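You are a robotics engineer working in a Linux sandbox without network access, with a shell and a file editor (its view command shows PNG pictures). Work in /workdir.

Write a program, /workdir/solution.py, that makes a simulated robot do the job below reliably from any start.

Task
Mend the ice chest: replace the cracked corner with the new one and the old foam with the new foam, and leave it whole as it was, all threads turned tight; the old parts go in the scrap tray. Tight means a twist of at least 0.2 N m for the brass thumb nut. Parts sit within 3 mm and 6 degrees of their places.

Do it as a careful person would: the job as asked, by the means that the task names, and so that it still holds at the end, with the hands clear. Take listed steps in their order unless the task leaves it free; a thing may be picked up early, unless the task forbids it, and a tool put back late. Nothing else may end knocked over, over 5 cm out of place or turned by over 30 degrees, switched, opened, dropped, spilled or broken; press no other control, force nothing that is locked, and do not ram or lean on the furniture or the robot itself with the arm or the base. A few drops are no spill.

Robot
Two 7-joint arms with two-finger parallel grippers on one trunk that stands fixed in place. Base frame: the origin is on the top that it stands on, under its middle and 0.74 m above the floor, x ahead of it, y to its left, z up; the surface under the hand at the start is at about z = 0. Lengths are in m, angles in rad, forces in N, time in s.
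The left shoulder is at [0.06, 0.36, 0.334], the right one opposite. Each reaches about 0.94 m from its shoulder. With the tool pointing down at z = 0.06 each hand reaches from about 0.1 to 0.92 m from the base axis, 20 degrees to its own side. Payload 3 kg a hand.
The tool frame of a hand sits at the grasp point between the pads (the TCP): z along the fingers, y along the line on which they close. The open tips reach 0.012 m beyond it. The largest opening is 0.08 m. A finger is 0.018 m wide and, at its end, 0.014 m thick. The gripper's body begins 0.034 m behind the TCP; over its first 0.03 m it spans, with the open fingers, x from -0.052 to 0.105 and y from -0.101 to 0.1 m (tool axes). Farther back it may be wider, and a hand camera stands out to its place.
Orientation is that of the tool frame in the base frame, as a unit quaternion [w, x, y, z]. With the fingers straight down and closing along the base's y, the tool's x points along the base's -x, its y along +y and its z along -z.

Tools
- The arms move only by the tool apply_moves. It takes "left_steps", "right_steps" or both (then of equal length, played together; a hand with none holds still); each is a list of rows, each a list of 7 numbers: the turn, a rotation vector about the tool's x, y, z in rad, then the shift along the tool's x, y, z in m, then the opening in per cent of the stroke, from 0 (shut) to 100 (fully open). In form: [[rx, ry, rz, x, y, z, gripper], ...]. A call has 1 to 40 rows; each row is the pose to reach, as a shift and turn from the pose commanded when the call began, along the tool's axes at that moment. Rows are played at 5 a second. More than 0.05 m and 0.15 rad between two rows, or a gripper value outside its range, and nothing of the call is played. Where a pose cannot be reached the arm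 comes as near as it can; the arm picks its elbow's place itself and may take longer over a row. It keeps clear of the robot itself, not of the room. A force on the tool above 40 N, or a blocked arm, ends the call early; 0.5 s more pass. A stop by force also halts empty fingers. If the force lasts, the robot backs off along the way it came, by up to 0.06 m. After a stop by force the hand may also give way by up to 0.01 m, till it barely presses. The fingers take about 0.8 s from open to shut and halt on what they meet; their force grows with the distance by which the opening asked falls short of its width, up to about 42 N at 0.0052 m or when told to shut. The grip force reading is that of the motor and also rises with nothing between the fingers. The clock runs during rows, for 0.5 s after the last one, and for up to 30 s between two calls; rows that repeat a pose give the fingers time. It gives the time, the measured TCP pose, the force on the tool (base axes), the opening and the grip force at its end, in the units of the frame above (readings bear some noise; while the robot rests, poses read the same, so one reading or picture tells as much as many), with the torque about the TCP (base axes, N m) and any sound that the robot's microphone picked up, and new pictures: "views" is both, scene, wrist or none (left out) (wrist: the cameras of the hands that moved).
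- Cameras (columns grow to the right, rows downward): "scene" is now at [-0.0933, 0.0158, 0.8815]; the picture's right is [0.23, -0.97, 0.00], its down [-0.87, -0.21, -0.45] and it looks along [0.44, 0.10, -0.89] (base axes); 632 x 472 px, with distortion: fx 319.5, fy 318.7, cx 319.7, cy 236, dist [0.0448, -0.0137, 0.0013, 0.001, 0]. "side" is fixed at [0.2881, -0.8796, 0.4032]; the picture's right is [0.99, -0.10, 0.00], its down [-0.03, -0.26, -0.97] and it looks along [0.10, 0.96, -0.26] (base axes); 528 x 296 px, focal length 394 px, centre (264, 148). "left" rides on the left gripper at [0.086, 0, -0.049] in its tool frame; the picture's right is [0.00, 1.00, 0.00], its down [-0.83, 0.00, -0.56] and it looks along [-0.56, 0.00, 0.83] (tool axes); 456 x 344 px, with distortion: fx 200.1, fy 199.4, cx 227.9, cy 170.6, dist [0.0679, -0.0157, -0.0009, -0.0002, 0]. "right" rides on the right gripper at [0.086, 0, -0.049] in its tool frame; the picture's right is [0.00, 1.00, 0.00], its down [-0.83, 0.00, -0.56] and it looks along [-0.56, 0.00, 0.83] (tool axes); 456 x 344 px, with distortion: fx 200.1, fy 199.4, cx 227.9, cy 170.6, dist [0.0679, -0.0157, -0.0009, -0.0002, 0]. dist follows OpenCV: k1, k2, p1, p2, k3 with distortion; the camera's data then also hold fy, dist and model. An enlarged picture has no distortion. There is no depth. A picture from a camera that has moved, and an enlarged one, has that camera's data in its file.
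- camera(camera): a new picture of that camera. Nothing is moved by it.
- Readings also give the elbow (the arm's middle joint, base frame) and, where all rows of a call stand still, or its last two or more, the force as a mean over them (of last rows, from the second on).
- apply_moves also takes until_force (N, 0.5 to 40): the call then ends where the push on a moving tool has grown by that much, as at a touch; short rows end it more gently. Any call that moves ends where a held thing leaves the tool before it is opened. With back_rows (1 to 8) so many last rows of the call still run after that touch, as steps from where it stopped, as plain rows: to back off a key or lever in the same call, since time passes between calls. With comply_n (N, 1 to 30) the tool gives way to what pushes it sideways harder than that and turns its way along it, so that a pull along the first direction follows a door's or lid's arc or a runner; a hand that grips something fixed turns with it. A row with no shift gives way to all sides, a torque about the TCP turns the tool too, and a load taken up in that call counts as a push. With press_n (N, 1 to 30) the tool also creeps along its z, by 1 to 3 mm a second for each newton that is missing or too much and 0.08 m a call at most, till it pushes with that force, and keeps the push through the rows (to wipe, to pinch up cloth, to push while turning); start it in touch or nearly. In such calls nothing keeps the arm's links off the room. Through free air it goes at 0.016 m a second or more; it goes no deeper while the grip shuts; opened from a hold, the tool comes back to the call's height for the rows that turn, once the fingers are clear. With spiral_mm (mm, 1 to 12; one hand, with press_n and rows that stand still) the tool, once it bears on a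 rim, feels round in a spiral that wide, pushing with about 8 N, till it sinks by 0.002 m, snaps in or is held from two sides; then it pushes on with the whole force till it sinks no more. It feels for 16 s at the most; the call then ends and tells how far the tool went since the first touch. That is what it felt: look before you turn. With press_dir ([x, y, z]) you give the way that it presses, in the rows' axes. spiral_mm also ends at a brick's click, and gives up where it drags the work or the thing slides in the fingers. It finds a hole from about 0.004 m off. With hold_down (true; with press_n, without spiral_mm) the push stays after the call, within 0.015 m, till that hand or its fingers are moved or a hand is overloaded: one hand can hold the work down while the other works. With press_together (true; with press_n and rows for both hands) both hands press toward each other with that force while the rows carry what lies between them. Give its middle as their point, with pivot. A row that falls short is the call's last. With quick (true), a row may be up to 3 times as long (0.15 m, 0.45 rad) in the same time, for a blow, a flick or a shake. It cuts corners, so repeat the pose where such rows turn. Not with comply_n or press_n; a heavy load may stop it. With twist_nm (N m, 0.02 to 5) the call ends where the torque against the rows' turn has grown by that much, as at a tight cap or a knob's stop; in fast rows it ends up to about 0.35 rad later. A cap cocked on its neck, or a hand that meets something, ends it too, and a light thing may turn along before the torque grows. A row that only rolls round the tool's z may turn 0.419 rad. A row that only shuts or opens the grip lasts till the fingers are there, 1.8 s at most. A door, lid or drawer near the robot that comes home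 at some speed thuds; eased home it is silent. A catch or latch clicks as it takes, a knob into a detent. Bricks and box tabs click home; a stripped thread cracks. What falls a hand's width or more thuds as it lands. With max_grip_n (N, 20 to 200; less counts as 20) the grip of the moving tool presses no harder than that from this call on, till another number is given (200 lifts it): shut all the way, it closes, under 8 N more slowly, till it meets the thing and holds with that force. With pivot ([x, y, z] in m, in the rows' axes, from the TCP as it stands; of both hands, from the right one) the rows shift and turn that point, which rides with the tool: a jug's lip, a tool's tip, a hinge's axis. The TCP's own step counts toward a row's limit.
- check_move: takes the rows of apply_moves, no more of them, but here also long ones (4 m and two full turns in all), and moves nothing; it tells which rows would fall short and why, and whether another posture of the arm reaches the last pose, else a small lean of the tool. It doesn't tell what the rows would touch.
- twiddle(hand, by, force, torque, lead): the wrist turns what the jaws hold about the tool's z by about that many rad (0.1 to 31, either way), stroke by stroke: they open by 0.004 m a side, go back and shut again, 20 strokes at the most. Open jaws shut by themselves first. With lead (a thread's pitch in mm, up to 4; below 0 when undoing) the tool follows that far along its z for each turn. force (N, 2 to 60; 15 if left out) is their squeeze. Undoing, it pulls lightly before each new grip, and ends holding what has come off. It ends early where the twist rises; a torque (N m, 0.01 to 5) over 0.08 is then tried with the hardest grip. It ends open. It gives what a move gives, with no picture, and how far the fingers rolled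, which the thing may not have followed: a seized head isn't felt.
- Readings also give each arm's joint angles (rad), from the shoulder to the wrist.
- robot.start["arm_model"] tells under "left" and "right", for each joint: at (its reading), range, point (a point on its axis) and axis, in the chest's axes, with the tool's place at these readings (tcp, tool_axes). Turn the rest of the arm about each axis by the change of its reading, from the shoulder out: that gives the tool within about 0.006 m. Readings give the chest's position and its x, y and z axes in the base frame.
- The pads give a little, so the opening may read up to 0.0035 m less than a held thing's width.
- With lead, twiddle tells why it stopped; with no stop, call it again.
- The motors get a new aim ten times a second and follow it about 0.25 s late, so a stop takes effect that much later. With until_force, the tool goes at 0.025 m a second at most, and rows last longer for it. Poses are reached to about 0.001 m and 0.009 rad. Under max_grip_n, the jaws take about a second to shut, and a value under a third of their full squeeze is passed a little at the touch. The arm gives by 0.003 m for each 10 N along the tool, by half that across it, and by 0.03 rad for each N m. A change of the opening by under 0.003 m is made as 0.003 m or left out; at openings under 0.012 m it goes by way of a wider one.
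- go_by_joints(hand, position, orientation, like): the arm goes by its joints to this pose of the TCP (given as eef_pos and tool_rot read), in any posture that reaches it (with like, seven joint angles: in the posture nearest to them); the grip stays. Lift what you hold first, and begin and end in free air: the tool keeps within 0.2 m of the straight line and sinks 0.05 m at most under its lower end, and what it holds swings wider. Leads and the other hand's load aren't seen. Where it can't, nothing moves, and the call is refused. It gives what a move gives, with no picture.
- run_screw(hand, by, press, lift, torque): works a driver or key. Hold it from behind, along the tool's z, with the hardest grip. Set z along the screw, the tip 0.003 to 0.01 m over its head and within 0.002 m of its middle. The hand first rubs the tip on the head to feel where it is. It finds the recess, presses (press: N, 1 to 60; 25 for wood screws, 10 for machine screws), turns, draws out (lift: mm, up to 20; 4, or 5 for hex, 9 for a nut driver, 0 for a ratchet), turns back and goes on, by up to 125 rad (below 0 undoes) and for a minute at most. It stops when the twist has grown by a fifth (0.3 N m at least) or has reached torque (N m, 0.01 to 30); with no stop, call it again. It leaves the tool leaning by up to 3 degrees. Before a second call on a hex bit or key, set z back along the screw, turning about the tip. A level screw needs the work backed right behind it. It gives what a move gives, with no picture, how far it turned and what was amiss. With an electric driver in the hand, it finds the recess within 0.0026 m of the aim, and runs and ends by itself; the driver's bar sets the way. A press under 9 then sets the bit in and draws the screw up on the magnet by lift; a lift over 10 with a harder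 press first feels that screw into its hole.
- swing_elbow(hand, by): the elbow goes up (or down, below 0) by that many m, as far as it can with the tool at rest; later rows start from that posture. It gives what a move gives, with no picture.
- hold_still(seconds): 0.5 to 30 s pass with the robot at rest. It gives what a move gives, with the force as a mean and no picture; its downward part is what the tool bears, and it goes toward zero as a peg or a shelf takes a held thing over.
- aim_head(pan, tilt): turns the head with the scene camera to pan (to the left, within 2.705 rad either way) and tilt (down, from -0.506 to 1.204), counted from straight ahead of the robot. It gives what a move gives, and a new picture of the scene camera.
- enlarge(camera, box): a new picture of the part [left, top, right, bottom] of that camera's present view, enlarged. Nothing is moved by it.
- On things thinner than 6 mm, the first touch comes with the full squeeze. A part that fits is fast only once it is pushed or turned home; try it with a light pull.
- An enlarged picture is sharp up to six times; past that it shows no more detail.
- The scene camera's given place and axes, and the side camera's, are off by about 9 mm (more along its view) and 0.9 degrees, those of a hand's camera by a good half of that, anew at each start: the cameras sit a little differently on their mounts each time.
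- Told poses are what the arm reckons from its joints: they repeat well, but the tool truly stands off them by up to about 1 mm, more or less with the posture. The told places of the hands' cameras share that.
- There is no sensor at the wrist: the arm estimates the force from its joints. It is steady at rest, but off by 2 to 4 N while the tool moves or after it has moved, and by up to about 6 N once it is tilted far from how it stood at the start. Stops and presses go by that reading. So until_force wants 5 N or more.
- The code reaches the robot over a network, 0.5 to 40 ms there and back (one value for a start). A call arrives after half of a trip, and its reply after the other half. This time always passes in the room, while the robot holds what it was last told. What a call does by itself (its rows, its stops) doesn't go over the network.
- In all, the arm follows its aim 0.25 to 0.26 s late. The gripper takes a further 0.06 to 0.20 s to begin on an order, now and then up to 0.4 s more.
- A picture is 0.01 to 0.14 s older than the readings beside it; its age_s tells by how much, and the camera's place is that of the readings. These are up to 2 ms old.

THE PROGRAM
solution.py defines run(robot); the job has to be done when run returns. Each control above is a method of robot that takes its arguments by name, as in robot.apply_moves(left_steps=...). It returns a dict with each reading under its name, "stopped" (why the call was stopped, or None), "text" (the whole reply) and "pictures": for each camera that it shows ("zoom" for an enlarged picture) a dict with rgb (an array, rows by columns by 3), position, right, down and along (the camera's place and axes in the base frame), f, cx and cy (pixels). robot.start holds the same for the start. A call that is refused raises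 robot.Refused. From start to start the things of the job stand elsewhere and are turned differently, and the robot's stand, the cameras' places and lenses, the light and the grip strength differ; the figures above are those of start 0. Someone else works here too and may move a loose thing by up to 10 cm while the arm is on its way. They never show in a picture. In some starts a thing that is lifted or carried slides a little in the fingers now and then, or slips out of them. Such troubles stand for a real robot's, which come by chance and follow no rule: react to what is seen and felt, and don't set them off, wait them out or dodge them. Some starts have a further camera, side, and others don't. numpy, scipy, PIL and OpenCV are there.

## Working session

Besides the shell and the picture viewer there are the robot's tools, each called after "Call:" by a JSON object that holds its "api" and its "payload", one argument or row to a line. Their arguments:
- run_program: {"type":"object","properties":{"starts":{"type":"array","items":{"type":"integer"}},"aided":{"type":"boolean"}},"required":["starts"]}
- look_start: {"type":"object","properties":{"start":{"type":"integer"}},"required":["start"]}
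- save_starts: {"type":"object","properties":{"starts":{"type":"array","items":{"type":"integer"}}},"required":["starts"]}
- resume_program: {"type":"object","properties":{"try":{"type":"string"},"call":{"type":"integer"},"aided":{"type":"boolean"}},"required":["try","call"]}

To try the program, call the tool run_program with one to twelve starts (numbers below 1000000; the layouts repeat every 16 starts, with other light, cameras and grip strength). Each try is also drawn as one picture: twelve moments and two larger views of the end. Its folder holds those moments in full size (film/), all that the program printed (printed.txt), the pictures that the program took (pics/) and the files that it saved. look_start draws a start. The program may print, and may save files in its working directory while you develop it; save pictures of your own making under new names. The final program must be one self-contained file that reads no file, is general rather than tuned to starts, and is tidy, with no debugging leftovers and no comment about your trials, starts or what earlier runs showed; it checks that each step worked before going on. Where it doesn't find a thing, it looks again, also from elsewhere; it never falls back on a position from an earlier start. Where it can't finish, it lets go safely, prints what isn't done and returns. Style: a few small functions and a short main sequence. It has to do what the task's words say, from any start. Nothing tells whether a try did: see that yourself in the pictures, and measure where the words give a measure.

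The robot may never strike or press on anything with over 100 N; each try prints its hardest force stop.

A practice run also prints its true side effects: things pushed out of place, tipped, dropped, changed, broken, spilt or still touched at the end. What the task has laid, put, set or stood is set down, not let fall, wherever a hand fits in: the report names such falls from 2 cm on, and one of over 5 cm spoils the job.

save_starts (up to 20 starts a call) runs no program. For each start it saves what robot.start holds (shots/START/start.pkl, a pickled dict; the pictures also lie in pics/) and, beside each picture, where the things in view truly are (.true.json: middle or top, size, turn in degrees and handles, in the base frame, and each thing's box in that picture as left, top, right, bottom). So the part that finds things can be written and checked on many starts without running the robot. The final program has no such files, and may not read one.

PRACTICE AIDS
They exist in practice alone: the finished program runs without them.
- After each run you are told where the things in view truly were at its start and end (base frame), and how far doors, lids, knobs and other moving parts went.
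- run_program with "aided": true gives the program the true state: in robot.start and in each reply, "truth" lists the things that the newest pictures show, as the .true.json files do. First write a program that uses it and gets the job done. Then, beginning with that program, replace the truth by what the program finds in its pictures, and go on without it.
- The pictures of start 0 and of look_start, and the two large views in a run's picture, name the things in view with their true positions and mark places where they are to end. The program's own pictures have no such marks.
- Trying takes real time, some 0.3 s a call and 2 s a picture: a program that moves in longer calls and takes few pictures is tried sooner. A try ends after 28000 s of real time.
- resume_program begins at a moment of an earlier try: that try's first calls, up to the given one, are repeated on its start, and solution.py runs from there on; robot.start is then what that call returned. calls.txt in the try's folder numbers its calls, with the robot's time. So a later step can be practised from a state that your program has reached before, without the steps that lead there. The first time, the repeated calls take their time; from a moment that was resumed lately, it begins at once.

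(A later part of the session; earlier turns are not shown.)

```bash
cd /workdir && cat src/c_vision.py src/d_hand.py
```

```text
# ---------------------------------------------------------------- seeing

# How far off a pose may be, along and about x, y and z: that of a thing on a known level, of the same through
# a camera that is off, of one that may be leaning on something, and (in the tool's axes) of one between the pads.
FLAT = (0.01, 0.01, 0, 0, 0, 0.1)
SEEMING = (0.015, 0.015, 0.015, 0.015, 0.015, 0.1)
ASKEW = (0.01, 0.01, 0.008, 0.25, 0.25, 0.1)
IN_HAND = (0.004, 0.0005, 0.004, 0.01, 0.15, 0.01)


class View:
    """An enlarged picture, the pose of its camera, and the (shape, pose) pairs that block its sight."""

    def __init__(self, picture, correction=np.eye(4), blockers=()):
        self.rgb, self.f = picture['rgb'], picture['f']
        self.centre = np.array([picture['cx'], picture['cy']])
        self.told, self.blockers = camera_pose(picture), list(blockers)
        self.pose = self.told @ correction
        self.shade = np.log(cv2.GaussianBlur(self.rgb.astype(np.float32), (0, 0), 0.8) + 25)

    @property
    def eye(self):
        return self.pose[:3, 3]

    def pixels(self, points, pose=None):
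        local = carry(inv(self.pose if pose is None else pose), points)
        return self.centre + self.f * local[..., :2] / np.maximum(local[..., 2:], 1e-3)

    def grain(self, points):
        """The size of a pixel at the points."""
        return carry(inv(self.pose), points)[..., 2] / self.f

    def shows(self, points):
        pixels = self.pixels(points)
        seen = ((pixels > 3) & (pixels < np.array(self.rgb.shape[1::-1]) - 4)).all(1)
        for shape, pose in self.blockers:
            seen &= ~shape.hides(carry(inv(pose), points), carry(inv(pose), self.eye))
        return seen

    def flatten(self, points, height):
        """Where the lines of sight through the points meet the level plane at that height."""
        return self.eye + (points - self.eye) * (height - self.eye[2]) / (points[..., 2:] - self.eye[2])

    def levelled(self, pose, point):
        """The pose, set upright on the bench so that this point of its frame stays where it is seen."""
        return shift(*self.flatten(carry(pose, point), point[2])) @ turn(z=heading(pose)) @ shift(*-point)

    def plan(self, image, middle, half, cell):
        """The image as a map of the level plane through middle; rows run along y, columns along x."""
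        x, y = np.meshgrid(*[np.arange(-half, half + 1) * cell] * 2)
        blur = max(0.3, 0.5 * cell / self.grain(middle))
        return sample(cv2.GaussianBlur(image, (0, 0), blur), self.pixels(middle + np.dstack([x, y, 0 * x])))


def camera_pose(picture):
    pose = shift(*picture['position'])
    pose[:3, :3] = Rotation.from_matrix(np.transpose([picture[k] for k in ('right', 'down', 'along')])).as_matrix()
    return pose


def sample(image, pixels):
    return cv2.remap(image, pixels.astype(np.float32), None, cv2.INTER_LINEAR, borderMode=cv2.BORDER_REPLICATE)


def edge_matches(shape, pose, view, reach):
    """For each visible edge sample: its point, its normal in the picture, the pixel of the likeliest
    edge within reach, how clear that edge is (0 to 1), and the sample's length."""
    points, directions, lengths = shape.outline(pose, view)
    if len(points) < 8:
        return np.zeros((1, 3)), np.zeros((1, 2)), np.zeros((1, 2)), np.zeros(1), np.ones(1)
    placed = carry(pose, points)
    pixels = view.pixels(placed)
    along = view.pixels(carry(pose, points + 1e-4 * directions)) - pixels
    along /= np.linalg.norm(along, axis=1, keepdims=True) + 1e-9
    normals = along[:, ::-1] * (1, -1)
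    span = np.clip(reach / view.grain(placed), 2, 40)
    steps = np.arange(-np.ceil(span.max()) - 2, np.ceil(span.max()) + 2.1, 0.5)
    lines = pixels[:, None] + steps[:, None] * normals[:, None]
    profile = np.mean([sample(view.shade, lines + k * along[:, None]) for k in (-2, 0, 2)], axis=0)
    steps, slope = steps[2:-2], np.linalg.norm(profile[:, 4:] - profile[:, :-4], axis=2)
    peak = (slope >= np.roll(slope, 1, 1)) & (slope >= np.roll(slope, -1, 1)) & (abs(steps) <= span[:, None])
    merit = peak * np.sqrt(slope) * np.exp(-(steps / span[:, None]) ** 2)
    rows, best = np.arange(len(points)), merit.argmax(1).clip(1, len(steps) - 2)
    before, top, after = (slope[rows, best + k] for k in (-1, 0, 1))
    offset = steps[best] + 0.25 * np.clip((after - before) / (2 * top - before - after + 1e-9), -1, 1)
    clarity = np.clip((top - 0.02) / 0.06, 0, 1) * (merit.max(1) > 0)
    return points, normals, pixels + offset[:, None] * normals, clarity, lengths


def support(shape, pose, view):
    """The share and the length of the shape's visible outline that lies on an edge in the picture."""
    near = max(0.0008, 1.5 * view.grain(pose[:3, 3]))
    points, _, found, clarity, lengths = edge_matches(shape, pose, view, 2 * near)
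    placed = carry(pose, points)
    miss = np.linalg.norm(view.pixels(placed) - found, axis=1) * view.grain(placed)
    length = lengths @ (clarity * np.exp(-(miss / near) ** 2))
    return length / lengths.sum(), length


def fit(shape, pose, views, slack, reach=0.004, axes=np.eye(3), mount=np.zeros(6)):
    """Moves the pose till the shape's edges lie on those of the views. slack tells how far it may be off,
    along and about the axes, and mount the same for the camera, whose pose is corrected in the views."""
    spread = np.concatenate([slack, mount])
    free, first, x = spread > 0, [view.pose for view in views], np.zeros(np.count_nonzero(spread))

    def poses(values):
        step = np.zeros(12)
        step[free] = values * spread[free]
        return nudged(pose, step[:6], axes), [start @ shift(*step[6:9]) @ turn(*step[9:]) for start in first]

    def misses(values):
        moved, cameras = poses(values)
        return np.concatenate([((view.pixels(carry(moved, points), camera) - found) * normals).sum(1) * scale
                               for view, camera, (points, normals, found, scale) in zip(views, cameras, matches)]
                              + [values])

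    def loss(squares):
        tame = 1 / (1 + squares)
        terms = weights * np.array([np.log1p(squares), tame, -tame ** 2])
        terms[:, -len(x):] = squares[-len(x):], np.ones(len(x)), np.zeros(len(x))
        return terms

    for span in np.geomspace(reach, 0.001, 5):
        moved, matches, weights = poses(x)[0], [], []
        for view in views:
            points, normals, found, clarity, lengths = edge_matches(shape, moved, view, span)
            grain = view.grain(carry(moved, points))
            matches.append((points, normals, found, grain / np.maximum(span / 3, 0.7 * grain)))
            weights.append(clarity * lengths / 0.004)
        weights = np.concatenate(weights + [np.ones(len(x))])
        x = least_squares(misses, x, loss=loss, max_nfev=12).x
        for view, camera in zip(views, poses(x)[1]):
            view.pose = camera
    return poses(x)[0]


def likeness(shade, colour):
    """How like the colour each pixel is, from 0 to 1; hue counts for more than brightness."""
    miss = shade - np.log(np.array(colour, np.float32) + 25)
    brighter = miss.mean(-1)
    return np.exp(-((miss - brighter[..., None]) ** 2).sum(-1) / 0.14 ** 2 - (brighter / 0.6) ** 2)


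def credit(shape, pose, view, colour):
    """From 0 to 1, how surely the view shows the shape there: by its edges, if enough of them are in sight
    and the colour just inside them is right."""
    share, length = support(shape, pose, view)
    if length == 0:
        return 0.0
    points = carry(pose, 0.85 * shape.outline(pose, view)[0] + 0.15 * shape.middle)
    tint = likeness(sample(view.shade, view.pixels(points)[None]), colour).mean()
    return share * min(1, tint / 0.12) * min(1, length / shape.size.sum())


def likeliest(matches, least=0.0):
    """The best of the (credit, pose) pairs, of which no more are drawn once one is plain; no pose if none has
    the least credit."""
    best = least, None
    for match in matches:
        best = max(best, match, key=lambda pair: pair[0])
        if best[0] > 0.84:
            break
    return best


def blobs(view, colour, width):
    """Points on the lines of sight to patches of that colour and width (in pixels), the clearest first."""
    scale = min(1, 16 / width)
    like = cv2.resize(likeness(view.shade, colour), None, fx=scale, fy=scale, interpolation=cv2.INTER_AREA)
    merit = cv2.GaussianBlur(like, (0, 0), width * scale / 4) - cv2.GaussianBlur(like, (0, 0), width * scale * 0.8)
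    rows, columns = np.nonzero((merit == cv2.dilate(merit, np.ones((15, 15)))) & (merit > 0.06))
    rays = ((np.column_stack([columns, rows]) + 0.5) / scale - view.centre) / view.f
    return carry(view.pose, np.column_stack([rays, np.ones(len(rays))]))[np.argsort(-merit[rows, columns])]


def edge_map(view, middle, half, cell):
    """A map of the edges round middle, as the cosine and sine of twice their direction."""
    image = view.plan(view.shade, middle, half, cell)
    dx, dy = (cv2.Sobel(image, cv2.CV_32F, *order, scale=0.25) for order in ((1, 0), (0, 1)))
    power = (dx * dx + dy * dy).sum(2, keepdims=True) + 0.1 ** 2
    return cv2.GaussianBlur(np.dstack([(dy * dy - dx * dx).sum(2), -2 * (dx * dy).sum(2)]) / power, (0, 0), 1)


def search(shape, rests, view, place, radius):
    """Likely poses, the best first, for the shape within radius of place and lying in one of the poses rests."""
    size = shape.size.max()
    cell, guesses = max(size / 70, radius / 80), []
    wide, far = int(1.1 * size / cell), int(radius / cell) + 1
    height = np.mean([np.quantile(carry(rest, shape.corners)[:, 2], 0.7) for rest in rests])
    middle = np.array([place[0], place[1], height])
    edges = edge_map(view, middle, wide + far, cell)
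    for rest in rests:
        pose = shift(place[0], place[1]) @ rest
        points, directions, lengths = shape.outline(pose, view)
        if len(points) < 8:
            continue
        flat = view.flatten(carry(pose, points), height)
        along = view.flatten(carry(pose, points + 1e-4 * directions), height) - flat
        angle = 2 * np.arctan2(along[:, 1], along[:, 0])
        column, row = np.clip(np.rint((flat - middle)[:, :2] / cell), -wide, wide).astype(int).T + wide
        pattern = np.zeros((2 * wide + 1, 2 * wide + 1, 2), np.float32)
        np.add.at(pattern, (row, column), lengths[:, None] * np.column_stack([np.cos(angle), np.sin(angle)]))
        _, score, _, spot = cv2.minMaxLoc(cv2.matchTemplate(edges, pattern, cv2.TM_CCORR))
        guesses.append((score / np.sqrt(lengths.sum()), shift(*(np.array(spot) - far) * cell) @ pose))
    guesses.sort(key=lambda guess: -guess[0])
    poses = [fit(shape, guess, [view], FLAT, 3 * cell) for _, guess in guesses[:6]]
    return sorted(poses, key=lambda pose: -np.prod(support(shape, pose, view)))


# ---------------------------------------------------------------- the robot

TRAVEL = 0.25  # height of the TCP at which the hand passes over everything
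TOUCH = 12  # force that ends a move toward something, in N


def around(place, half):
    """The corners of a cube round a place."""
    return np.asarray(place) + half * np.array(list(itertools.product((-1, 1), repeat=3)))


def enlarged(robot, camera, lens, pose, points):
    """A picture from the camera at that pose, enlarged to the box round the points."""
    local = carry(inv(pose), points)
    rays = local[:, :2] / np.maximum(local[:, 2:], 0.02)
    bulge = 1 + lens.get('dist', [0])[0] * np.minimum((rays ** 2).sum(1, keepdims=True), 1.5)
    pixels = (lens['cx'], lens['cy']) + lens['f'] * rays * bulge
    size = np.array(lens['rgb'].shape[1::-1])
    low = np.clip(pixels.min(0), 0, size - 40)
    box = [int(edge) for edge in (*low, *np.clip(pixels.max(0), low + 40, size))]
    return robot.enlarge(camera=camera, box=box)['pictures']['zoom']


def high(pose):
    """The pose, raised to the height for travelling."""
    return shift(z=max(TRAVEL - pose[2, 3], 0)) @ pose


def standoff(pose):
    """The pose from which the hand looks at what it will grip, or has gripped, at that pose."""
    return shift(z=0.04) @ pose @ shift(z=-0.03)


class Head:
    """The scene camera, aimed at the bench."""

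    def __init__(self, robot):
        self.robot, self.correction = robot, np.eye(4)
        self.lens = robot.aim_head(pan=0.05, tilt=1.17)['pictures']['scene']

    def look(self, points, blockers):
        picture = enlarged(self.robot, 'scene', self.lens, camera_pose(self.lens) @ self.correction, points)
        return View(picture, self.correction, blockers)


class Hand:
    """One arm with its gripper and its camera."""

    def __init__(self, robot, side):
        self.robot, self.side, self.sign = robot, side, 1 if side == 'left' else -1
        self.read(robot.start)
        self.shoulder = np.array(robot.start['arm_model'][side]['point'][0][:2])
        self.opening = min(self.width, 0.08)
        self.lens = robot.start['pictures'][side]
        self.mount = inv(self.pose) @ camera_pose(self.lens)
        self.correction, self.calibrated = np.eye(4), False
        self.load = []  # the shape of what it holds, with its pose in the tool frame

    def read(self, reply):
        """Takes in the readings of a reply, and gives the reason for its stop, if any."""
        w, x, y, z = reply[self.side + '_tool_rot']
        self.pose = shift(*reply[self.side + '_eef_pos']) @ turn(*Rotation.from_quat([x, y, z, w]).as_rotvec())
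        self.width = reply[self.side + '_grip_width']
        self.roll = self.sign * (reply[self.side + '_joint angles'][6] + np.pi / 4)
        return reply.get('stopped') or ''

    def polar(self, pose):
        """A tool pose as distance and bearing from the shoulder, height, and the wrist's roll off its middle."""
        x, y = (pose[..., :2, 3] - self.shoulder).T
        roll, least = heading(pose @ DOWN) - np.arctan2(y, x) + self.sign * np.pi / 4, self.roll / 7 - np.pi
        return np.array([np.hypot(x, y), np.arctan2(y, x), pose[..., 2, 3], (roll - least) % (2 * np.pi) + least])

    def upright(self, reach, bearing, height, roll):
        """The tool pose, fingers down, that has these polar values."""
        x, y = self.shoulder + reach * np.array([np.cos(bearing), np.sin(bearing)])
        return shift(x, y, height) @ turn(z=bearing + roll - self.sign * np.pi / 4) @ DOWN

    def over(self, place, height, roll):
        """The upright tool pose over a place, or as near to it as the arm comes with ease."""
        reach, bearing, _, _ = self.polar(shift(*place) @ DOWN)
        return self.upright(np.clip(reach, 0.34, 0.72), bearing, height, roll)

    def strain(self, poses):
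        """How awkward the tool poses are for this arm; infinite where one is plainly out of reach."""
        tilt, roll, wrist = lean(poses @ DOWN), self.polar(poses)[3], self.polar(poses @ shift(z=-0.21))[0]
        reached = (tilt < 1.1) & (abs(roll) < 2.7) & (wrist > 0.27) & (wrist < 0.8)
        return np.where(reached, 2 * tilt + 2 * np.maximum(tilt - 0.5, 0) + (roll / 2.6) ** 4, np.inf)

    def path(self, goals, step, angle):
        """Poses from the present one through the goals, round the shoulder and within the wrist's range."""
        poses = [self.pose]
        for goal in goals:
            a, b = self.polar(poses[-1]), self.polar(goal)
            lean_a, lean_b = (rotvec(inv(self.upright(*p)) @ pose) for p, pose in ((a, poses[-1]), (b, goal)))
            span = np.linalg.norm((b - a)[:3] * (1, max(a[0], b[0]), 1))
            swing = abs(b[1] + b[3] - a[1] - a[3]) + np.linalg.norm(lean_b - lean_a)
            count = int(max(span / step, swing / angle)) + 1
            poses += [self.upright(*(a + (b - a) * s)) @ turn(*(lean_a + (lean_b - lean_a) * s))
                      for s in np.arange(1, count + 1) / count]
        return poses[1:]

    def rows(self, poses):
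        """The poses as rows from the present one, with turns that run on past half a circle."""
        rows = [[0.0] * 7]
        for pose in poses:
            step = inv(self.pose) @ pose
            short = rotvec(step)
            long = short * (1 - 2 * np.pi / max(np.linalg.norm(short), 1e-6))
            swing = min(short, long, key=lambda vector: np.linalg.norm(vector - rows[-1][:3]))
            rows.append([*swing.tolist(), *step[:3, 3].tolist(), self.opening / 0.0008])
        return {self.side + '_steps': rows[1:]}

    def reaches(self, *goals):
        try:
            return 'fall short' not in self.robot.check_move(**self.rows(self.path(goals, 0.2, 0.6)))['text']
        except self.robot.Refused:
            return False

    def go(self, *goals, step=0.04, **limits):
        """Moves through the goals, and tells whether it got to the last one without a stop."""
        poses = self.path(goals, step, 0.11) + [goals[-1]]
        for batch in (poses[first:first + 20] for first in range(0, len(poses), 20)):
            stop = self.read(self.robot.apply_moves(**self.rows(batch), **limits))
            if stop or not near(self.pose, batch[-1], 0.006, 0.035):
                return False
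        return True

    def travel(self, goal):
        """Goes up, across and down to the goal, or straight to one that is near by."""
        if near(self.pose, goal, 0.06, 0.2):
            return self.go(goal)
        return self.go(high(self.pose), high(goal), goal)

    def swing(self, bearing):
        """Takes the arm high and round its shoulder to that bearing, with the elbow upright."""
        self.go(high(self.pose))
        now = self.polar(self.pose)[1]
        for angle in np.linspace(now, bearing, int(abs(bearing - now) / 1.2) + 2):
            pose = self.upright(0.52 if abs(angle) > 2 else 0.4, angle, 0.45, 0)
            self.read(self.robot.go_by_joints(
                hand=self.side, position=pose[:3, 3].tolist(),
                orientation=np.roll(Rotation.from_matrix(pose[:3, :3]).as_quat(), 1).tolist(),
                like=[float(-self.sign * angle), -0.3, 0, 2.2, 0, 1.2, -0.8]))

    @property
    def stowed(self):
        return abs(self.polar(self.pose)[1]) > 2.2

    @property
    def holding(self):
        return self.opening == 0 and self.width > 0.003

    def jaws(self, opening, force=200):
        self.opening = opening
        self.read(self.robot.apply_moves(**self.rows([self.pose] * 3), max_grip_n=force))

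    def twiddle(self, **how):
        return self.read(self.robot.twiddle(hand=self.side, **how))

    def let_go(self, opening):
        """Opens the fingers and draws back to where the camera sees what they held."""
        self.jaws(min(max(opening, self.width + 0.008), 0.08))
        self.load = []
        self.go(self.pose @ shift(z=-0.03), standoff(self.pose))

    def fingers(self, opening):
        return [(FINGER, half @ shift(y=opening / 2)) for half in turns(2)] + self.load

    def clears(self, pose, opening, solids, margin=0.0):
        """Whether the hand at that pose, with its load, keeps that far from the (shape, pose) pairs."""
        x, y, _ = carry(inv(pose), [*self.shoulder, pose[2, 3]])
        limbs = self.fingers(opening) + [(PALM, np.eye(4)), (WRIST, turn(z=np.arctan2(y, x)))]
        return not any(limb.meets(shape, inv(pose @ offset) @ where, margin)
                       for shape, where in solids for limb, offset in limbs)

    def look(self, points, blockers):
        picture = enlarged(self.robot, self.side, self.lens, self.pose @ self.mount, points)
        self.pose = camera_pose(picture) @ inv(self.mount)
        own = [(shape, self.pose @ offset) for shape, offset in self.fingers(self.width)]
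        return View(picture, self.correction, blockers + own)
```

```bash
cd /workdir && cat dev/debug.py dev/x_torque.py dev/ed.py; cat /tmp/ov.py; grep TQ runs/013_start1*/log.txt
```

```text
# ================================================================ DEV ONLY
import pickle, time, traceback, os, base64
from PIL import Image
np.set_printoptions(precision=4, suppress=True, linewidth=200)
_log = None; _n = [0]; _t = [0.0]; _calls = [0]; _truth = {}; _step = [0]
def P(*a):
    global _log
    if _log is None: _log = open('log.txt', 'w')
    print(f'[{_t[0]:6.1f}]', *a, file=_log, flush=True)
def fmt(T):
    return 'None' if T is None else f"({T[0,3]*1000:.1f},{T[1,3]*1000:.1f},{T[2,3]*1000:.1f}) y{np.degrees(heading(T)):.1f} l{np.degrees(lean(T)):.1f}"
def _overlay(view, shape, pose, text):
    im = view.rgb.copy()
    for u, v in view.pixels(carry(pose, shape.outline(pose, view)[0])): cv2.circle(im, (int(round(u)), int(round(v))), 0, (255, 0, 0), -1)
    cv2.putText(im, text, (4, 14), 0, 0.45, (0, 255, 255), 1); return im
_names = {id(v): k for k, v in list(globals().items()) if isinstance(v, Shape)}
_credit = credit
def credit(shape, pose, view, colour):
    c = _credit(shape, pose, view, colour); share, length = support(shape, pose, view)
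    if getattr(view, 'best', -1) < c - 0.005:
        if not hasattr(view, 'best'): _n[0] += 1; view.n = _n[0]
        view.best = c; name = _names.get(id(shape), 'WHOLE'); tint = 0
        if length:
            px = sample(view.shade, view.pixels(carry(pose, 0.85 * shape.outline(pose, view)[0] + 0.15 * shape.middle))[None])
            tint = likeness(px, colour).mean()
        P(f'   v{view.n} {name} cr {c:.2f} sh {share:.2f} len {length:.3f} tint {tint:.2f} {fmt(pose)}')
        Image.fromarray(_overlay(view, shape, pose, f'v{view.n} {name} {c:.2f} t={_t[0]:.0f}')).save(f'v{view.n:03d}.jpg', quality=88)
        pickle.dump(dict(rgb=view.rgb, f=view.f, centre=view.centre, pose=view.pose, told=view.told, fit=pose, shape=name, colour=colour,
                         blockers=[(_names.get(id(s)), p) for s, p in view.blockers]), open(f'v{view.n:03d}.pkl', 'wb'))
    return c
def _trace(owner, name, before=None, after=None):
    f = getattr(owner, name) if owner else globals()[name]
    def g(*a, **k):
        if before: P(name, before(*a, **k))
        t0 = time.process_time(); r = f(*a, **k); dt = time.process_time() - t0
        if after: P(name, '->', after(r, *a, **k), f'cpu{dt:.0f}' * (dt > 4))
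        return r
    if owner: setattr(owner, name, g)
    else: globals()[name] = g
def _things(s): return [s.chest, s.tray, s.stand, *s.parts]
def _dump(s):
    st = dict(step=_step[0], poses=[t.pose for t in _things(s)], furniture=s.furniture[-1][1], hand=s.hand.side,
              head=(s.head.correction, {k: (v[:, :, :0] if k == 'rgb' else v) for k, v in s.head.lens.items()}),
              hands=[dict(shoulder=h.shoulder, opening=h.opening, mount=h.mount, correction=h.correction, calibrated=h.calibrated,
                          lens={k: (v[:, :, :0] if k == 'rgb' else v) for k, v in h.lens.items()}) for h in (s.left, s.right)])
    pickle.dump(st, open(f'state{_calls[0]:04d}.pkl', 'wb')); return f'@{_calls[0]}'
def _inchest(s, p): return 'None' if p.pose is None else fmt(p.pose) + (' | chest: ' + fmt(inv(s.chest.pose) @ p.pose)) * int(p.pose[2, 3] > 0.1)
_trace(None, 'move', lambda s, p, *a: f'==== {p.name} from {_inchest(s, p)}')
_trace(None, 'fasten', None, lambda r, s, p, *a: f'==== {_inchest(s, p)}')
_trace(None, 'next_move', lambda s, p, pl: _dump(s))
_trace(None, 'plan', None, lambda r, s, hs, p, gs, pl: 'none' if r is None else f'{r[0].side}{" loose" * (gs is not p.grips)}{" RELAY" * (pl.base is None)} src {fmt(p.pose @ r[1] @ DOWN)} roll {r[0].polar(p.pose @ r[1])[3]:.1f} dst {fmt(pl.frame @ r[2] @ r[1] @ DOWN)} seat {fmt(r[2])}')
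_trace(None, 'take', None, lambda r, s, h, p, g: f'{r} width {h.width} at {fmt(h.pose @ DOWN)}')
_trace(None, 'low_way', None, lambda r, s, h, p, g: f'{len(r)} poses, top {max(x[2, 3] for x in r):.3f}')
_trace(None, 'lower', None, lambda r, h, pl, seat, g: f'{r} off {(inv(pl.frame) @ h.pose @ inv(g) - seat)[:3, 3] * 1000}')
_trace(None, 'put', None, lambda r, s, h, p, *a: f'{r} {_inchest(s, p)}')
_trace(None, 'grip_seen', None, lambda r, h, p, g: f'width {h.width} ' + ('UNSEEN' if r is g else f'slid {np.round((carry(inv(r), p.shape.middle) - carry(inv(g), p.shape.middle)) * 1000, 1)} turn {np.round(np.degrees(rotvec(inv(r) @ g)), 1)}'))
_trace(Scene, 'find', lambda s, t, last=None: f'!!!! {t.name} {last}')
_trace(Scene, 'spot', None, lambda r, s, t, c, *a: f'{r} {t.name} {getattr(c, "side", "head")} {fmt(t.pose)}')
_trace(Scene, 'calibrate', None, lambda r, s, h: f'{h.side} {h.calibrated} {h.correction[:3,3] * 1000} {np.degrees(rotvec(h.correction))} chest {fmt(s.chest.pose)}')
class _Spy:
    def __init__(self, robot): self._r = robot
    def __getattr__(self, name):
        f = getattr(self._r, name)
        if not callable(f) or name == 'Refused': return f
        def g(**k):
            _calls[0] += 1
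            try: r = f(**k)
            except self._r.Refused as e: P(f'   #{_calls[0]} REFUSED', name, str(e)[:200]); raise
            _t[0] = r.get('t', _t[0]) or _t[0]
            side = k.get('hand') or ('left' if 'left_steps' in k else 'right')
            for x in r.get('truth') or []:
                key = (x['name'], *x.get('centre', ()), x.get('yaw'), x.get('tilt'))
                if key not in _truth: _truth[key] = 1; P('   truth', *key)
            odd = [l for l in r['text'].split('\n') if 'short' in l or 'sound' in l]
            if name == 'check_move':
                if 'fall short' in r['text']: P('   check', r['text'][:170])
            elif name == 'twiddle': P(f'   #{_calls[0]} twiddle {k["by"]}', r['stopped'], *[r.get(a) for a in ('fingers rolled', 'strokes')], *[r[f'{side}_{a}'] for a in ('eef_pos', 'torque', 'grip_width')], odd, {a: r[a] for a in r if not a.startswith(('left', 'right', 'chest', 'head')) and a not in ('text', 't', 'pictures', 'stopped', 'truth', 'fingers rolled', 'strokes')})
            elif r.get('stopped') or odd:
                P(f'   #{_calls[0]}', name, 'STOP ' + r['stopped'] if r.get('stopped') else '', r.get(side + '_eef_pos'), r.get(side + '_wrist_force'), odd)
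            return r
        return g
_steps = steps
def steps(scene):
    def numbered(k, f):
        def g(*a):
            _step[0] = k; return f(*a)
        return g
    return [(w, numbered(k, f), *a) for k, (w, f, *a) in enumerate(_steps(scene))][_state()['step'] if 'STATE' in globals() else 0:]
def _state(): return pickle.loads(base64.b64decode(STATE))
def _resume(robot):
    st = _state(); _calls[0] = FIRST_CALL
    def hand_init(self, robot, side):
        self.robot, self.side, self.sign, self.load = robot, side, 1 if side == 'left' else -1, []
        self.__dict__.update(st['hands'][side == 'right']); self.read(reading)
    def head_init(self, robot): self.robot = robot; self.correction, self.lens = st['head']
    def survey(s):
        for t, p in zip(_things(s), st['poses']): t.pose = p
        s.furniture.append((LEAFLET, st['furniture'])); s.hand = getattr(s, st['hand'])
    reading = robot.start if 'left_eef_pos' in robot.start else robot.hold_still(seconds=0.5)
    Hand.__init__, Head.__init__, Scene.survey = hand_init, head_init, survey
_run = run
def run(robot):
    robot = _Spy(robot)
    try:
        if 'STATE' in globals(): _resume(robot)
        (globals().get('dev_run') or _run)(robot)
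    except Exception: P(traceback.format_exc()); print(traceback.format_exc()[-400:])
    P('END')

def dev_run(robot):
    scenes = []; _init = Scene.__init__
    def init(s, r): _init(s, r); scenes.append(s)
    Scene.__init__ = init; _run(robot); scene = scenes[0]; hand = scene.right; nut = scene.nuts[0]
    if not (scene.chest.pose[0, 3] < 0.28 and nut.pose is not None and near(nut.pose, scene.chest.pose @ NUT_SEATS[0], 0.002) and _step[0] == 9): return
    P('TORQUE TEST'); _, grip, _ = plan(scene, [hand], nut, nut.grips, on_stud(scene, NUT_SEATS[0]))
    if not reach_round(scene, hand, nut, grip): return
    def yaws():
        r = robot.camera(camera='right'); return [(x['name'][:5], x.get('yaw')) for x in r.get('truth', []) if 'nut' in x['name'] or 'ice' in x['name']]
    P('TQ start', yaws())
    for by, tq in ((2, 0.35), (-1, None), (2, 0.1), (2, 0.2), (2, 0.35), (2, 0.5), (2, 0.7)):
        r = robot.twiddle(hand='right', by=by, force=40, **({'torque': tq} if tq else {})); hand.read(r)
        P('TQ', by, tq, r['stopped'], r.get('fingers rolled'), yaws(), [l for l in r['text'].split('\n') if 'sound' in l])
    hand.let_go(0.04); withdraw(scene)
A,B,C,D,E=[f'/workdir/src/{n}.py' for n in ('a_geometry','b_shapes','c_vision','d_hand','e_job')]
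def sub(f, a, b):
    s=open(f).read(); assert s.count(a)==1, (f,a,s.count(a)); open(f,'w').write(s.replace(a,b))
def between(f,a,b,new):
    s=open(f).read(); i=s.index(a); j=s.index(b,i) if b else len(s); open(f,'w').write(s[:i]+new+s[j:])
import sys; sys.path.insert(0,'/workdir/dev')
from tools import *
from core import *
import core
def getview(f):
    d=load(f); v=View.__new__(View); v.rgb,v.f,v.centre,v.pose,v.told=d['rgb'],d['f'],d['centre'],d['pose'],d['told']
    v.blockers=[(getattr(core,n),p) for n,p in d['blockers'] if n]
    v.shade=np.log(cv2.GaussianBlur(v.rgb.astype(np.float32),(0,0),0.8)+25); return v,d
if __name__=='__main__':
    ims=[]
    for f in sys.argv[2:]:
        v,d=getview(f'/workdir/runs/{f}.pkl'); sh=getattr(core,d['shape'],CHEST)
        ims.append(overlay(v,[(sh,d['fit'])],1.0 if len(sys.argv)>6 else 1.4,f))
    sheet(ims,int(sys.argv[1]))
runs/013_start177/log.txt:[1231.1] TQ start [('ice c', -59.0), ('brass', -46.0), ('brass', -55.0)]
runs/013_start177/log.txt:[1240.9] TQ 2 0.35 None 2.007 [('ice c', -59.0), ('brass', -47.0), ('brass', -55.0)] []
runs/013_start177/log.txt:[1263.3] TQ -1 None None -0.995 [('ice c', -59.0), ('brass', 8.0), ('brass', -55.0)] []
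runs/013_start177/log.txt:[1277.3] TQ 2 0.1 the twist at the wrist rose to the torque asked for 0.559 [('ice c', -59.0), ('brass', -28.0), ('brass', -55.0)] []
runs/013_start177/log.txt:[1289.8] TQ 2 0.2 the twist at the wrist rose to the torque asked for 0.035 [('ice c', -59.0), ('brass', -38.0), ('brass', -55.0)] []
runs/013_start177/log.txt:[1309.3] TQ 2 0.35 None 2.007 [('ice c', -59.0), ('brass', -48.0), ('brass', -55.0)] []
runs/013_start177/log.txt:[1354.8] TQ 2 0.5 the twist at the wrist rose to the torque asked for 1.763 [('ice c', -59.0), ('brass', -51.0), ('brass', -55.0)] []
runs/013_start177/log.txt:[1379.0] TQ 2 0.7 None 2.007 [('ice c', -59.0), ('brass', -51.0), ('brass', -55.0)] []
runs/013_start184/log.txt:[1215.0] TQ start [('ice c', -98.0), ('brass', -127.0), ('brass', -106.0)]
runs/013_start184/log.txt:[1228.8] TQ 2 0.35 the twist at the wrist rose to the torque asked for 0.367 [('ice c', -98.0), ('brass', -128.0), ('brass', -106.0)] []
runs/013_start184/log.txt:[1249.0] TQ -1 None it turns too hard, or the strokes slip, at about 0.58 N m -0.157 [('ice c', -98.0), ('brass', -123.0), ('brass', -106.0)] []
runs/013_start184/log.txt:[1261.5] TQ 2 0.1 the twist at the wrist rose to the torque asked for 0.017 [('ice c', -98.0), ('brass', -124.0), ('brass', -106.0)] []
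runs/013_start184/log.txt:[1274.2] TQ 2 0.2 the twist at the wrist rose to the torque asked for 0.035 [('ice c', -98.0), ('brass', -126.0), ('brass', -106.0)] []
runs/013_start184/log.txt:[1300.0] TQ 2 0.35 None 2.007 [('ice c', -98.0), ('brass', -128.0), ('brass', -105.0)] []
runs/013_start184/log.txt:[1316.7] TQ 2 0.5 None 2.007 [('ice c', -98.0), ('brass', -128.0), ('brass', -105.0)] []
runs/013_start184/log.txt:[1341.2] TQ 2 0.7 None 2.007 [('ice c', -98.0), ('brass', -128.0), ('brass', -105.0)] []
```

```bash
cd /workdir && for s in 176 177 179 181 182 184 187; do echo == $s; grep -E "twiddle 31|fasten" runs/013_start$s/log.txt | cut -c1-230; done; ls runs/013_start180 | grep -v -E '^v|^state' ; cat runs/013_start180/printed.txt
```

```text
== 176
[ 730.0]    #206 twiddle 31 None 18.85 7 [0.3406, 0.1802, 0.181] [-0.1, -0.04, 0.05] 0.0381 [] {}
[ 808.8]    #217 twiddle 31 None 18.5 7 [0.3402, 0.1789, 0.1789] [0.23, -0.12, 0.03] 0.0374 [] {}
[ 850.0]    #228 twiddle 31 the twist at the wrist rose to the torque asked for 3.334 4 [0.3395, 0.1795, 0.1787] [0.18, -0.1, 0.13] 0.0376 [] {}
[ 852.7] fasten -> ==== (338.7,180.1,164.2) y-91.8 l0.4 | chest: (43.6,-61.6,164.2) y3.6 l0.4 cpu6
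[ 939.6]    #253 twiddle 31 None 18.5 7 [0.395, 0.111, 0.1813] [0.18, -0.06, 0.05] 0.0381 [] {}
[1018.0]    #264 twiddle 31 None 18.5 7 [0.396, 0.1112, 0.1782] [0.18, -0.22, 0.08] 0.0374 [] {}
[1046.7]    #275 twiddle 31 the twist at the wrist rose to the torque asked for 1.1 3 [0.3961, 0.1115, 0.1787] [0.03, -0.12, 0.06] 0.0376 [] {}
[1049.1] fasten -> ==== (395.3,111.6,164.2) y-89.1 l0.2 | chest: (105.8,0.6,164.2) y6.4 l0.2 cpu6
== 177
[ 870.0]    #274 twiddle 31 None 18.326 7 [0.1902, 0.0571, 0.1805] [-0.01, -0.02, 0.09] 0.0378 [] {}
[ 949.3]    #285 twiddle 31 None 18.151 7 [0.1905, 0.057, 0.1767] [-0.03, -0.08, 0.07] 0.0375 [] {}
[ 979.3]    #296 twiddle 31 the twist at the wrist rose to the torque asked for 2.007 3 [0.1909, 0.0575, 0.1795] [0.09, 0.17, 0.06] 0.0375 [] {}
[ 981.9] fasten -> ==== (191.1,57.1,165.0) y-33.6 l1.3 | chest: (43.8,-61.3,165.0) y25.7 l1.3 cpu6
[1071.4]    #321 twiddle 31 None 18.326 7 [0.2776, 0.0357, 0.1809] [0.22, -0.05, 0.09] 0.0375 [] {}
[1150.4]    #332 twiddle 31 None 18.326 7 [0.2779, 0.0362, 0.1763] [-0.09, -0.04, 0.14] 0.0375 [] {}
[1201.0]    #343 twiddle 31 the twist at the wrist rose to the torque asked for 3.718 6 [0.2781, 0.0362, 0.1791] [0.14, 0.16, 0.15] 0.0375 [] {}
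[1203.6] fasten -> ==== (277.8,36.1,164.6) y-34.8 l1.1 | chest: (105.8,0.7,164.6) y24.2 l1.1 cpu6
== 179
[ 815.5]    #277 twiddle 31 None 16.755 6 [0.2675, 0.0921, 0.18] [0.02, -0.01, 0.02] 0.0379 [] {}
[ 889.4]    #287 twiddle 31 None 17.628 7 [0.2644, 0.0904, 0.1777] [-0.05, 0.0, -0.04] 0.0377 [] {}
[ 927.6]    #298 twiddle 31 the twist at the wrist rose to the torque asked for 3.56 4 [0.264, 0.09, 0.1768] [0.1, -0.08, 0.12] 0.0374 [] {}
[ 930.4] fasten -> ==== (264.3,88.9,165.2) y-97.8 l0.9 | chest: (44.5,-61.1,165.2) y-25.2 l0.9 cpu6
[1015.9]    #323 twiddle 31 None 18.675 7 [0.3405, 0.0482, 0.1801] [0.08, 0.0, 0.16] 0.0374 [] {}
[1094.2]    #334 twiddle 31 None 18.151 7 [0.3397, 0.0478, 0.1774] [-0.1, -0.15, -0.06] 0.0379 [] {}
[1132.2]    #345 twiddle 31 the twist at the wrist rose to the torque asked for 2.461 4 [0.3389, 0.0482, 0.1766] [-0.02, 0.03, 0.03] 0.0377 [] {}
[1134.8] fasten -> ==== (339.4,47.0,164.9) y-49.0 l1.1 | chest: (106.4,1.6,164.9) y24.6 l1.1 cpu5
== 181
[ 762.2]    #214 twiddle 31 None 17.628 7 [0.2927, 0.1504, 0.181] [0.0, -0.19, 0.0] 0.0374 [] {}
[ 847.3]    #225 twiddle 31 None 17.802 7 [0.2916, 0.149, 0.1782] [-0.24, -0.3, -0.02] 0.0376 [] {}
[ 926.7]    #236 twiddle 31 None 7.802 8 [0.2918, 0.1485, 0.1787] [-0.12, -0.23, 0.03] 0.037 [] {}
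[ 996.2]    #246 twiddle 31 None 7.749 7 [0.2916, 0.1487, 0.1795] [-0.11, -0.04, -0.01] 0.0376 [] {}
[1079.5]    #257 twiddle 31 the twist at the wrist rose to the torque asked for 6.807 9 [0.2916, 0.1487, 0.1802] [-0.18, -0.18, -0.02] 0.0376 [] {}
[1081.9] fasten -> ==== (292.7,148.8,165.7) y-125.6 l0.1 | chest: (44.0,-60.4,165.7) y-10.8 l0.1 cpu8
[1173.5]    #283 twiddle 31 None 18.326 7 [0.3195, 0.0666, 0.1803] [-0.25, 0.01, 0.02] 0.0378 [] {}
[1252.8]    #294 twiddle 31 None 17.977 7 [0.3202, 0.0664, 0.177] [-0.24, -0.19, -0.01] 0.0376 [] {}
[1281.7]    #305 twiddle 31 the twist at the wrist rose to the torque asked for 1.501 3 [0.3185, 0.0663, 0.1808] [-0.02, -0.11, -0.08] 0.0376 [] {}
[1365.7]    #315 twiddle 31 None 8.011 9 [0.3186, 0.0663, 0.1805] [-0.2, 0.01, 0.06] 0.0376 [] {}
[1387.7]    #325 twiddle 31 the twist at the wrist rose to the torque asked for 0.035 2 [0.3185, 0.0662, 0.1786] [-0.26, -0.13, 0.17] 0.0367 [] {}
[1390.4] fasten -> ==== (317.9,66.8,164.1) y-118.8 l0.7 | chest: (105.9,1.1,164.1) y-3.4 l0.7 cpu8
== 182
[ 842.5]    #245 twiddle 31 None 17.977 7 [0.3115, 0.1025, 0.1829] [0.23, -0.09, -0.06] 0.038 [] {}
[ 921.1]    #256 twiddle 31 None 17.977 7 [0.3111, 0.1025, 0.1796] [0.15, -0.25, -0.21] 0.0376 [] {}
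[ 950.5]    #267 twiddle 31 the twist at the wrist rose to the torque asked for 1.501 3 [0.3113, 0.1022, 0.1795] [0.02, -0.01, -0.09] 0.0376 [] {}
[ 953.2] fasten -> ==== (311.1,102.3,165.0) y-50.1 l0.1 | chest: (43.7,-61.1,165.0) y-4.5 l0.1 cpu6
[1042.8]    #292 twiddle 31 None 18.326 7 [0.4002, 0.1021, 0.1826] [0.12, -0.26, -0.01] 0.0376 [] {}
[1122.5]    #303 twiddle 31 None 18.326 7 [0.401, 0.1009, 0.1802] [0.07, -0.16, -0.11] 0.0376 [] {}
[1193.9]    #314 twiddle 31 the twist at the wrist rose to the torque asked for 11.676 6 [0.4003, 0.1016, 0.1787] [0.31, -0.18, -0.08] 0.0366 [] {}
[1196.6] fasten -> ==== (400.4,101.7,164.2) y-43.8 l0.3 | chest: (106.3,1.9,164.2) y1.7 l0.3 cpu5
== 184
[ 852.8]    #257 twiddle 31 None 17.977 7 [0.1657, 0.1027, 0.1808] [-0.09, -0.08, 0.1] 0.0376 [] {'stops so far': '1, the hardest at 40 N'}
[ 930.3]    #268 twiddle 31 None 18.151 7 [0.1656, 0.1028, 0.1772] [-0.08, -0.01, 0.05] 0.038 [] {'stops so far': '1, the hardest at 40 N'}
[ 961.2]    #279 twiddle 31 the twist at the wrist rose to the torque asked for 1.885 3 [0.1651, 0.1029, 0.1797] [-0.08, -0.18, 0.17] 0.0376 [] {'stops so far': '1, the hardest at 40 N'}
[ 963.8] fasten -> ==== (164.1,103.0,165.2) y-95.1 l1.7 | chest: (44.1,-61.2,165.2) y3.0 l1.7 cpu5
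[1052.8]    #304 twiddle 31 None 18.326 7 [0.2184, 0.032, 0.1815] [-0.26, 0.04, 0.22] 0.0379 [] {'stops so far': '1, the hardest at 40 N'}
[1132.8]    #315 twiddle 31 None 18.326 7 [0.2172, 0.0316, 0.1784] [0.18, -0.09, 0.15] 0.0379 [] {'stops so far': '1, the hardest at 40 N'}
[1183.5]    #326 twiddle 31 the twist at the wrist rose to the torque asked for 4.014 6 [0.218, 0.0321, 0.1773] [0.11, 0.08, 0.17] 0.0376 [] {'stops so far': '1, the hardest at 40 N'}
[1186.4] fasten -> ==== (217.2,32.6,162.8) y-87.7 l0.2 | chest: (104.6,0.6,162.8) y10.6 l0.2 cpu5
== 187
[ 754.2]    #218 twiddle 31 None 17.977 7 [0.3039, 0.1203, 0.1821] [0.18, 0.15, 0.04] 0.0374 [] {}
[ 833.2]    #229 twiddle 31 None 17.977 7 [0.3032, 0.1201, 0.1792] [0.25, -0.07, -0.09] 0.0374 [] {}
[ 916.1]    #240 twiddle 31 None 14.853 8 [0.3034, 0.119, 0.1773] [0.04, 0.12, -0.15] 0.0378 [] {}
[1002.8]    #253 twiddle 31 None 12.2 8 [0.3031, 0.1183, 0.1762] [0.1, -0.01, -0.08] 0.0382 [] {}
[1025.7]    #263 twiddle 31 the twist at the wrist rose to the torque asked for 0.192 2 [0.3028, 0.1185, 0.1787] [0.29, -0.02, -0.14] 0.0378 [] {}
[1028.4] fasten -> ==== (302.8,118.9,164.2) y-54.1 l1.3 | chest: (43.2,-60.6,164.2) y-2.7 l1.3 cpu9
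[1116.8]    #288 twiddle 31 None 18.151 7 [0.3906, 0.1093, 0.1821] [-0.03, -0.21, -0.2] 0.0374 [] {}
[1196.2]    #299 twiddle 31 None 18.151 7 [0.3905, 0.1094, 0.1805] [0.18, 0.13, -0.13] 0.0382 [] {}
[1282.1]    #310 twiddle 31 the twist at the wrist rose to the torque asked for 11.083 9 [0.3895, 0.1088, 0.1792] [0.16, 0.08, -0.14] 0.0378 [] {}
[1284.8] fasten -> ==== (390.0,109.3,164.7) y-58.3 l0.1 | chest: (106.1,0.7,164.7) y-7.1 l0.1 cpu6
calls.txt
film
film.png
log.txt
pics
printed.txt
solution.py
Stopped: the cracked corner does not get to its place. Not done: scrap the cracked corner; scrap the old foam; fit the new foam; fit the new corner; put the bar back; tighten the first nut; tighten the second nut
```

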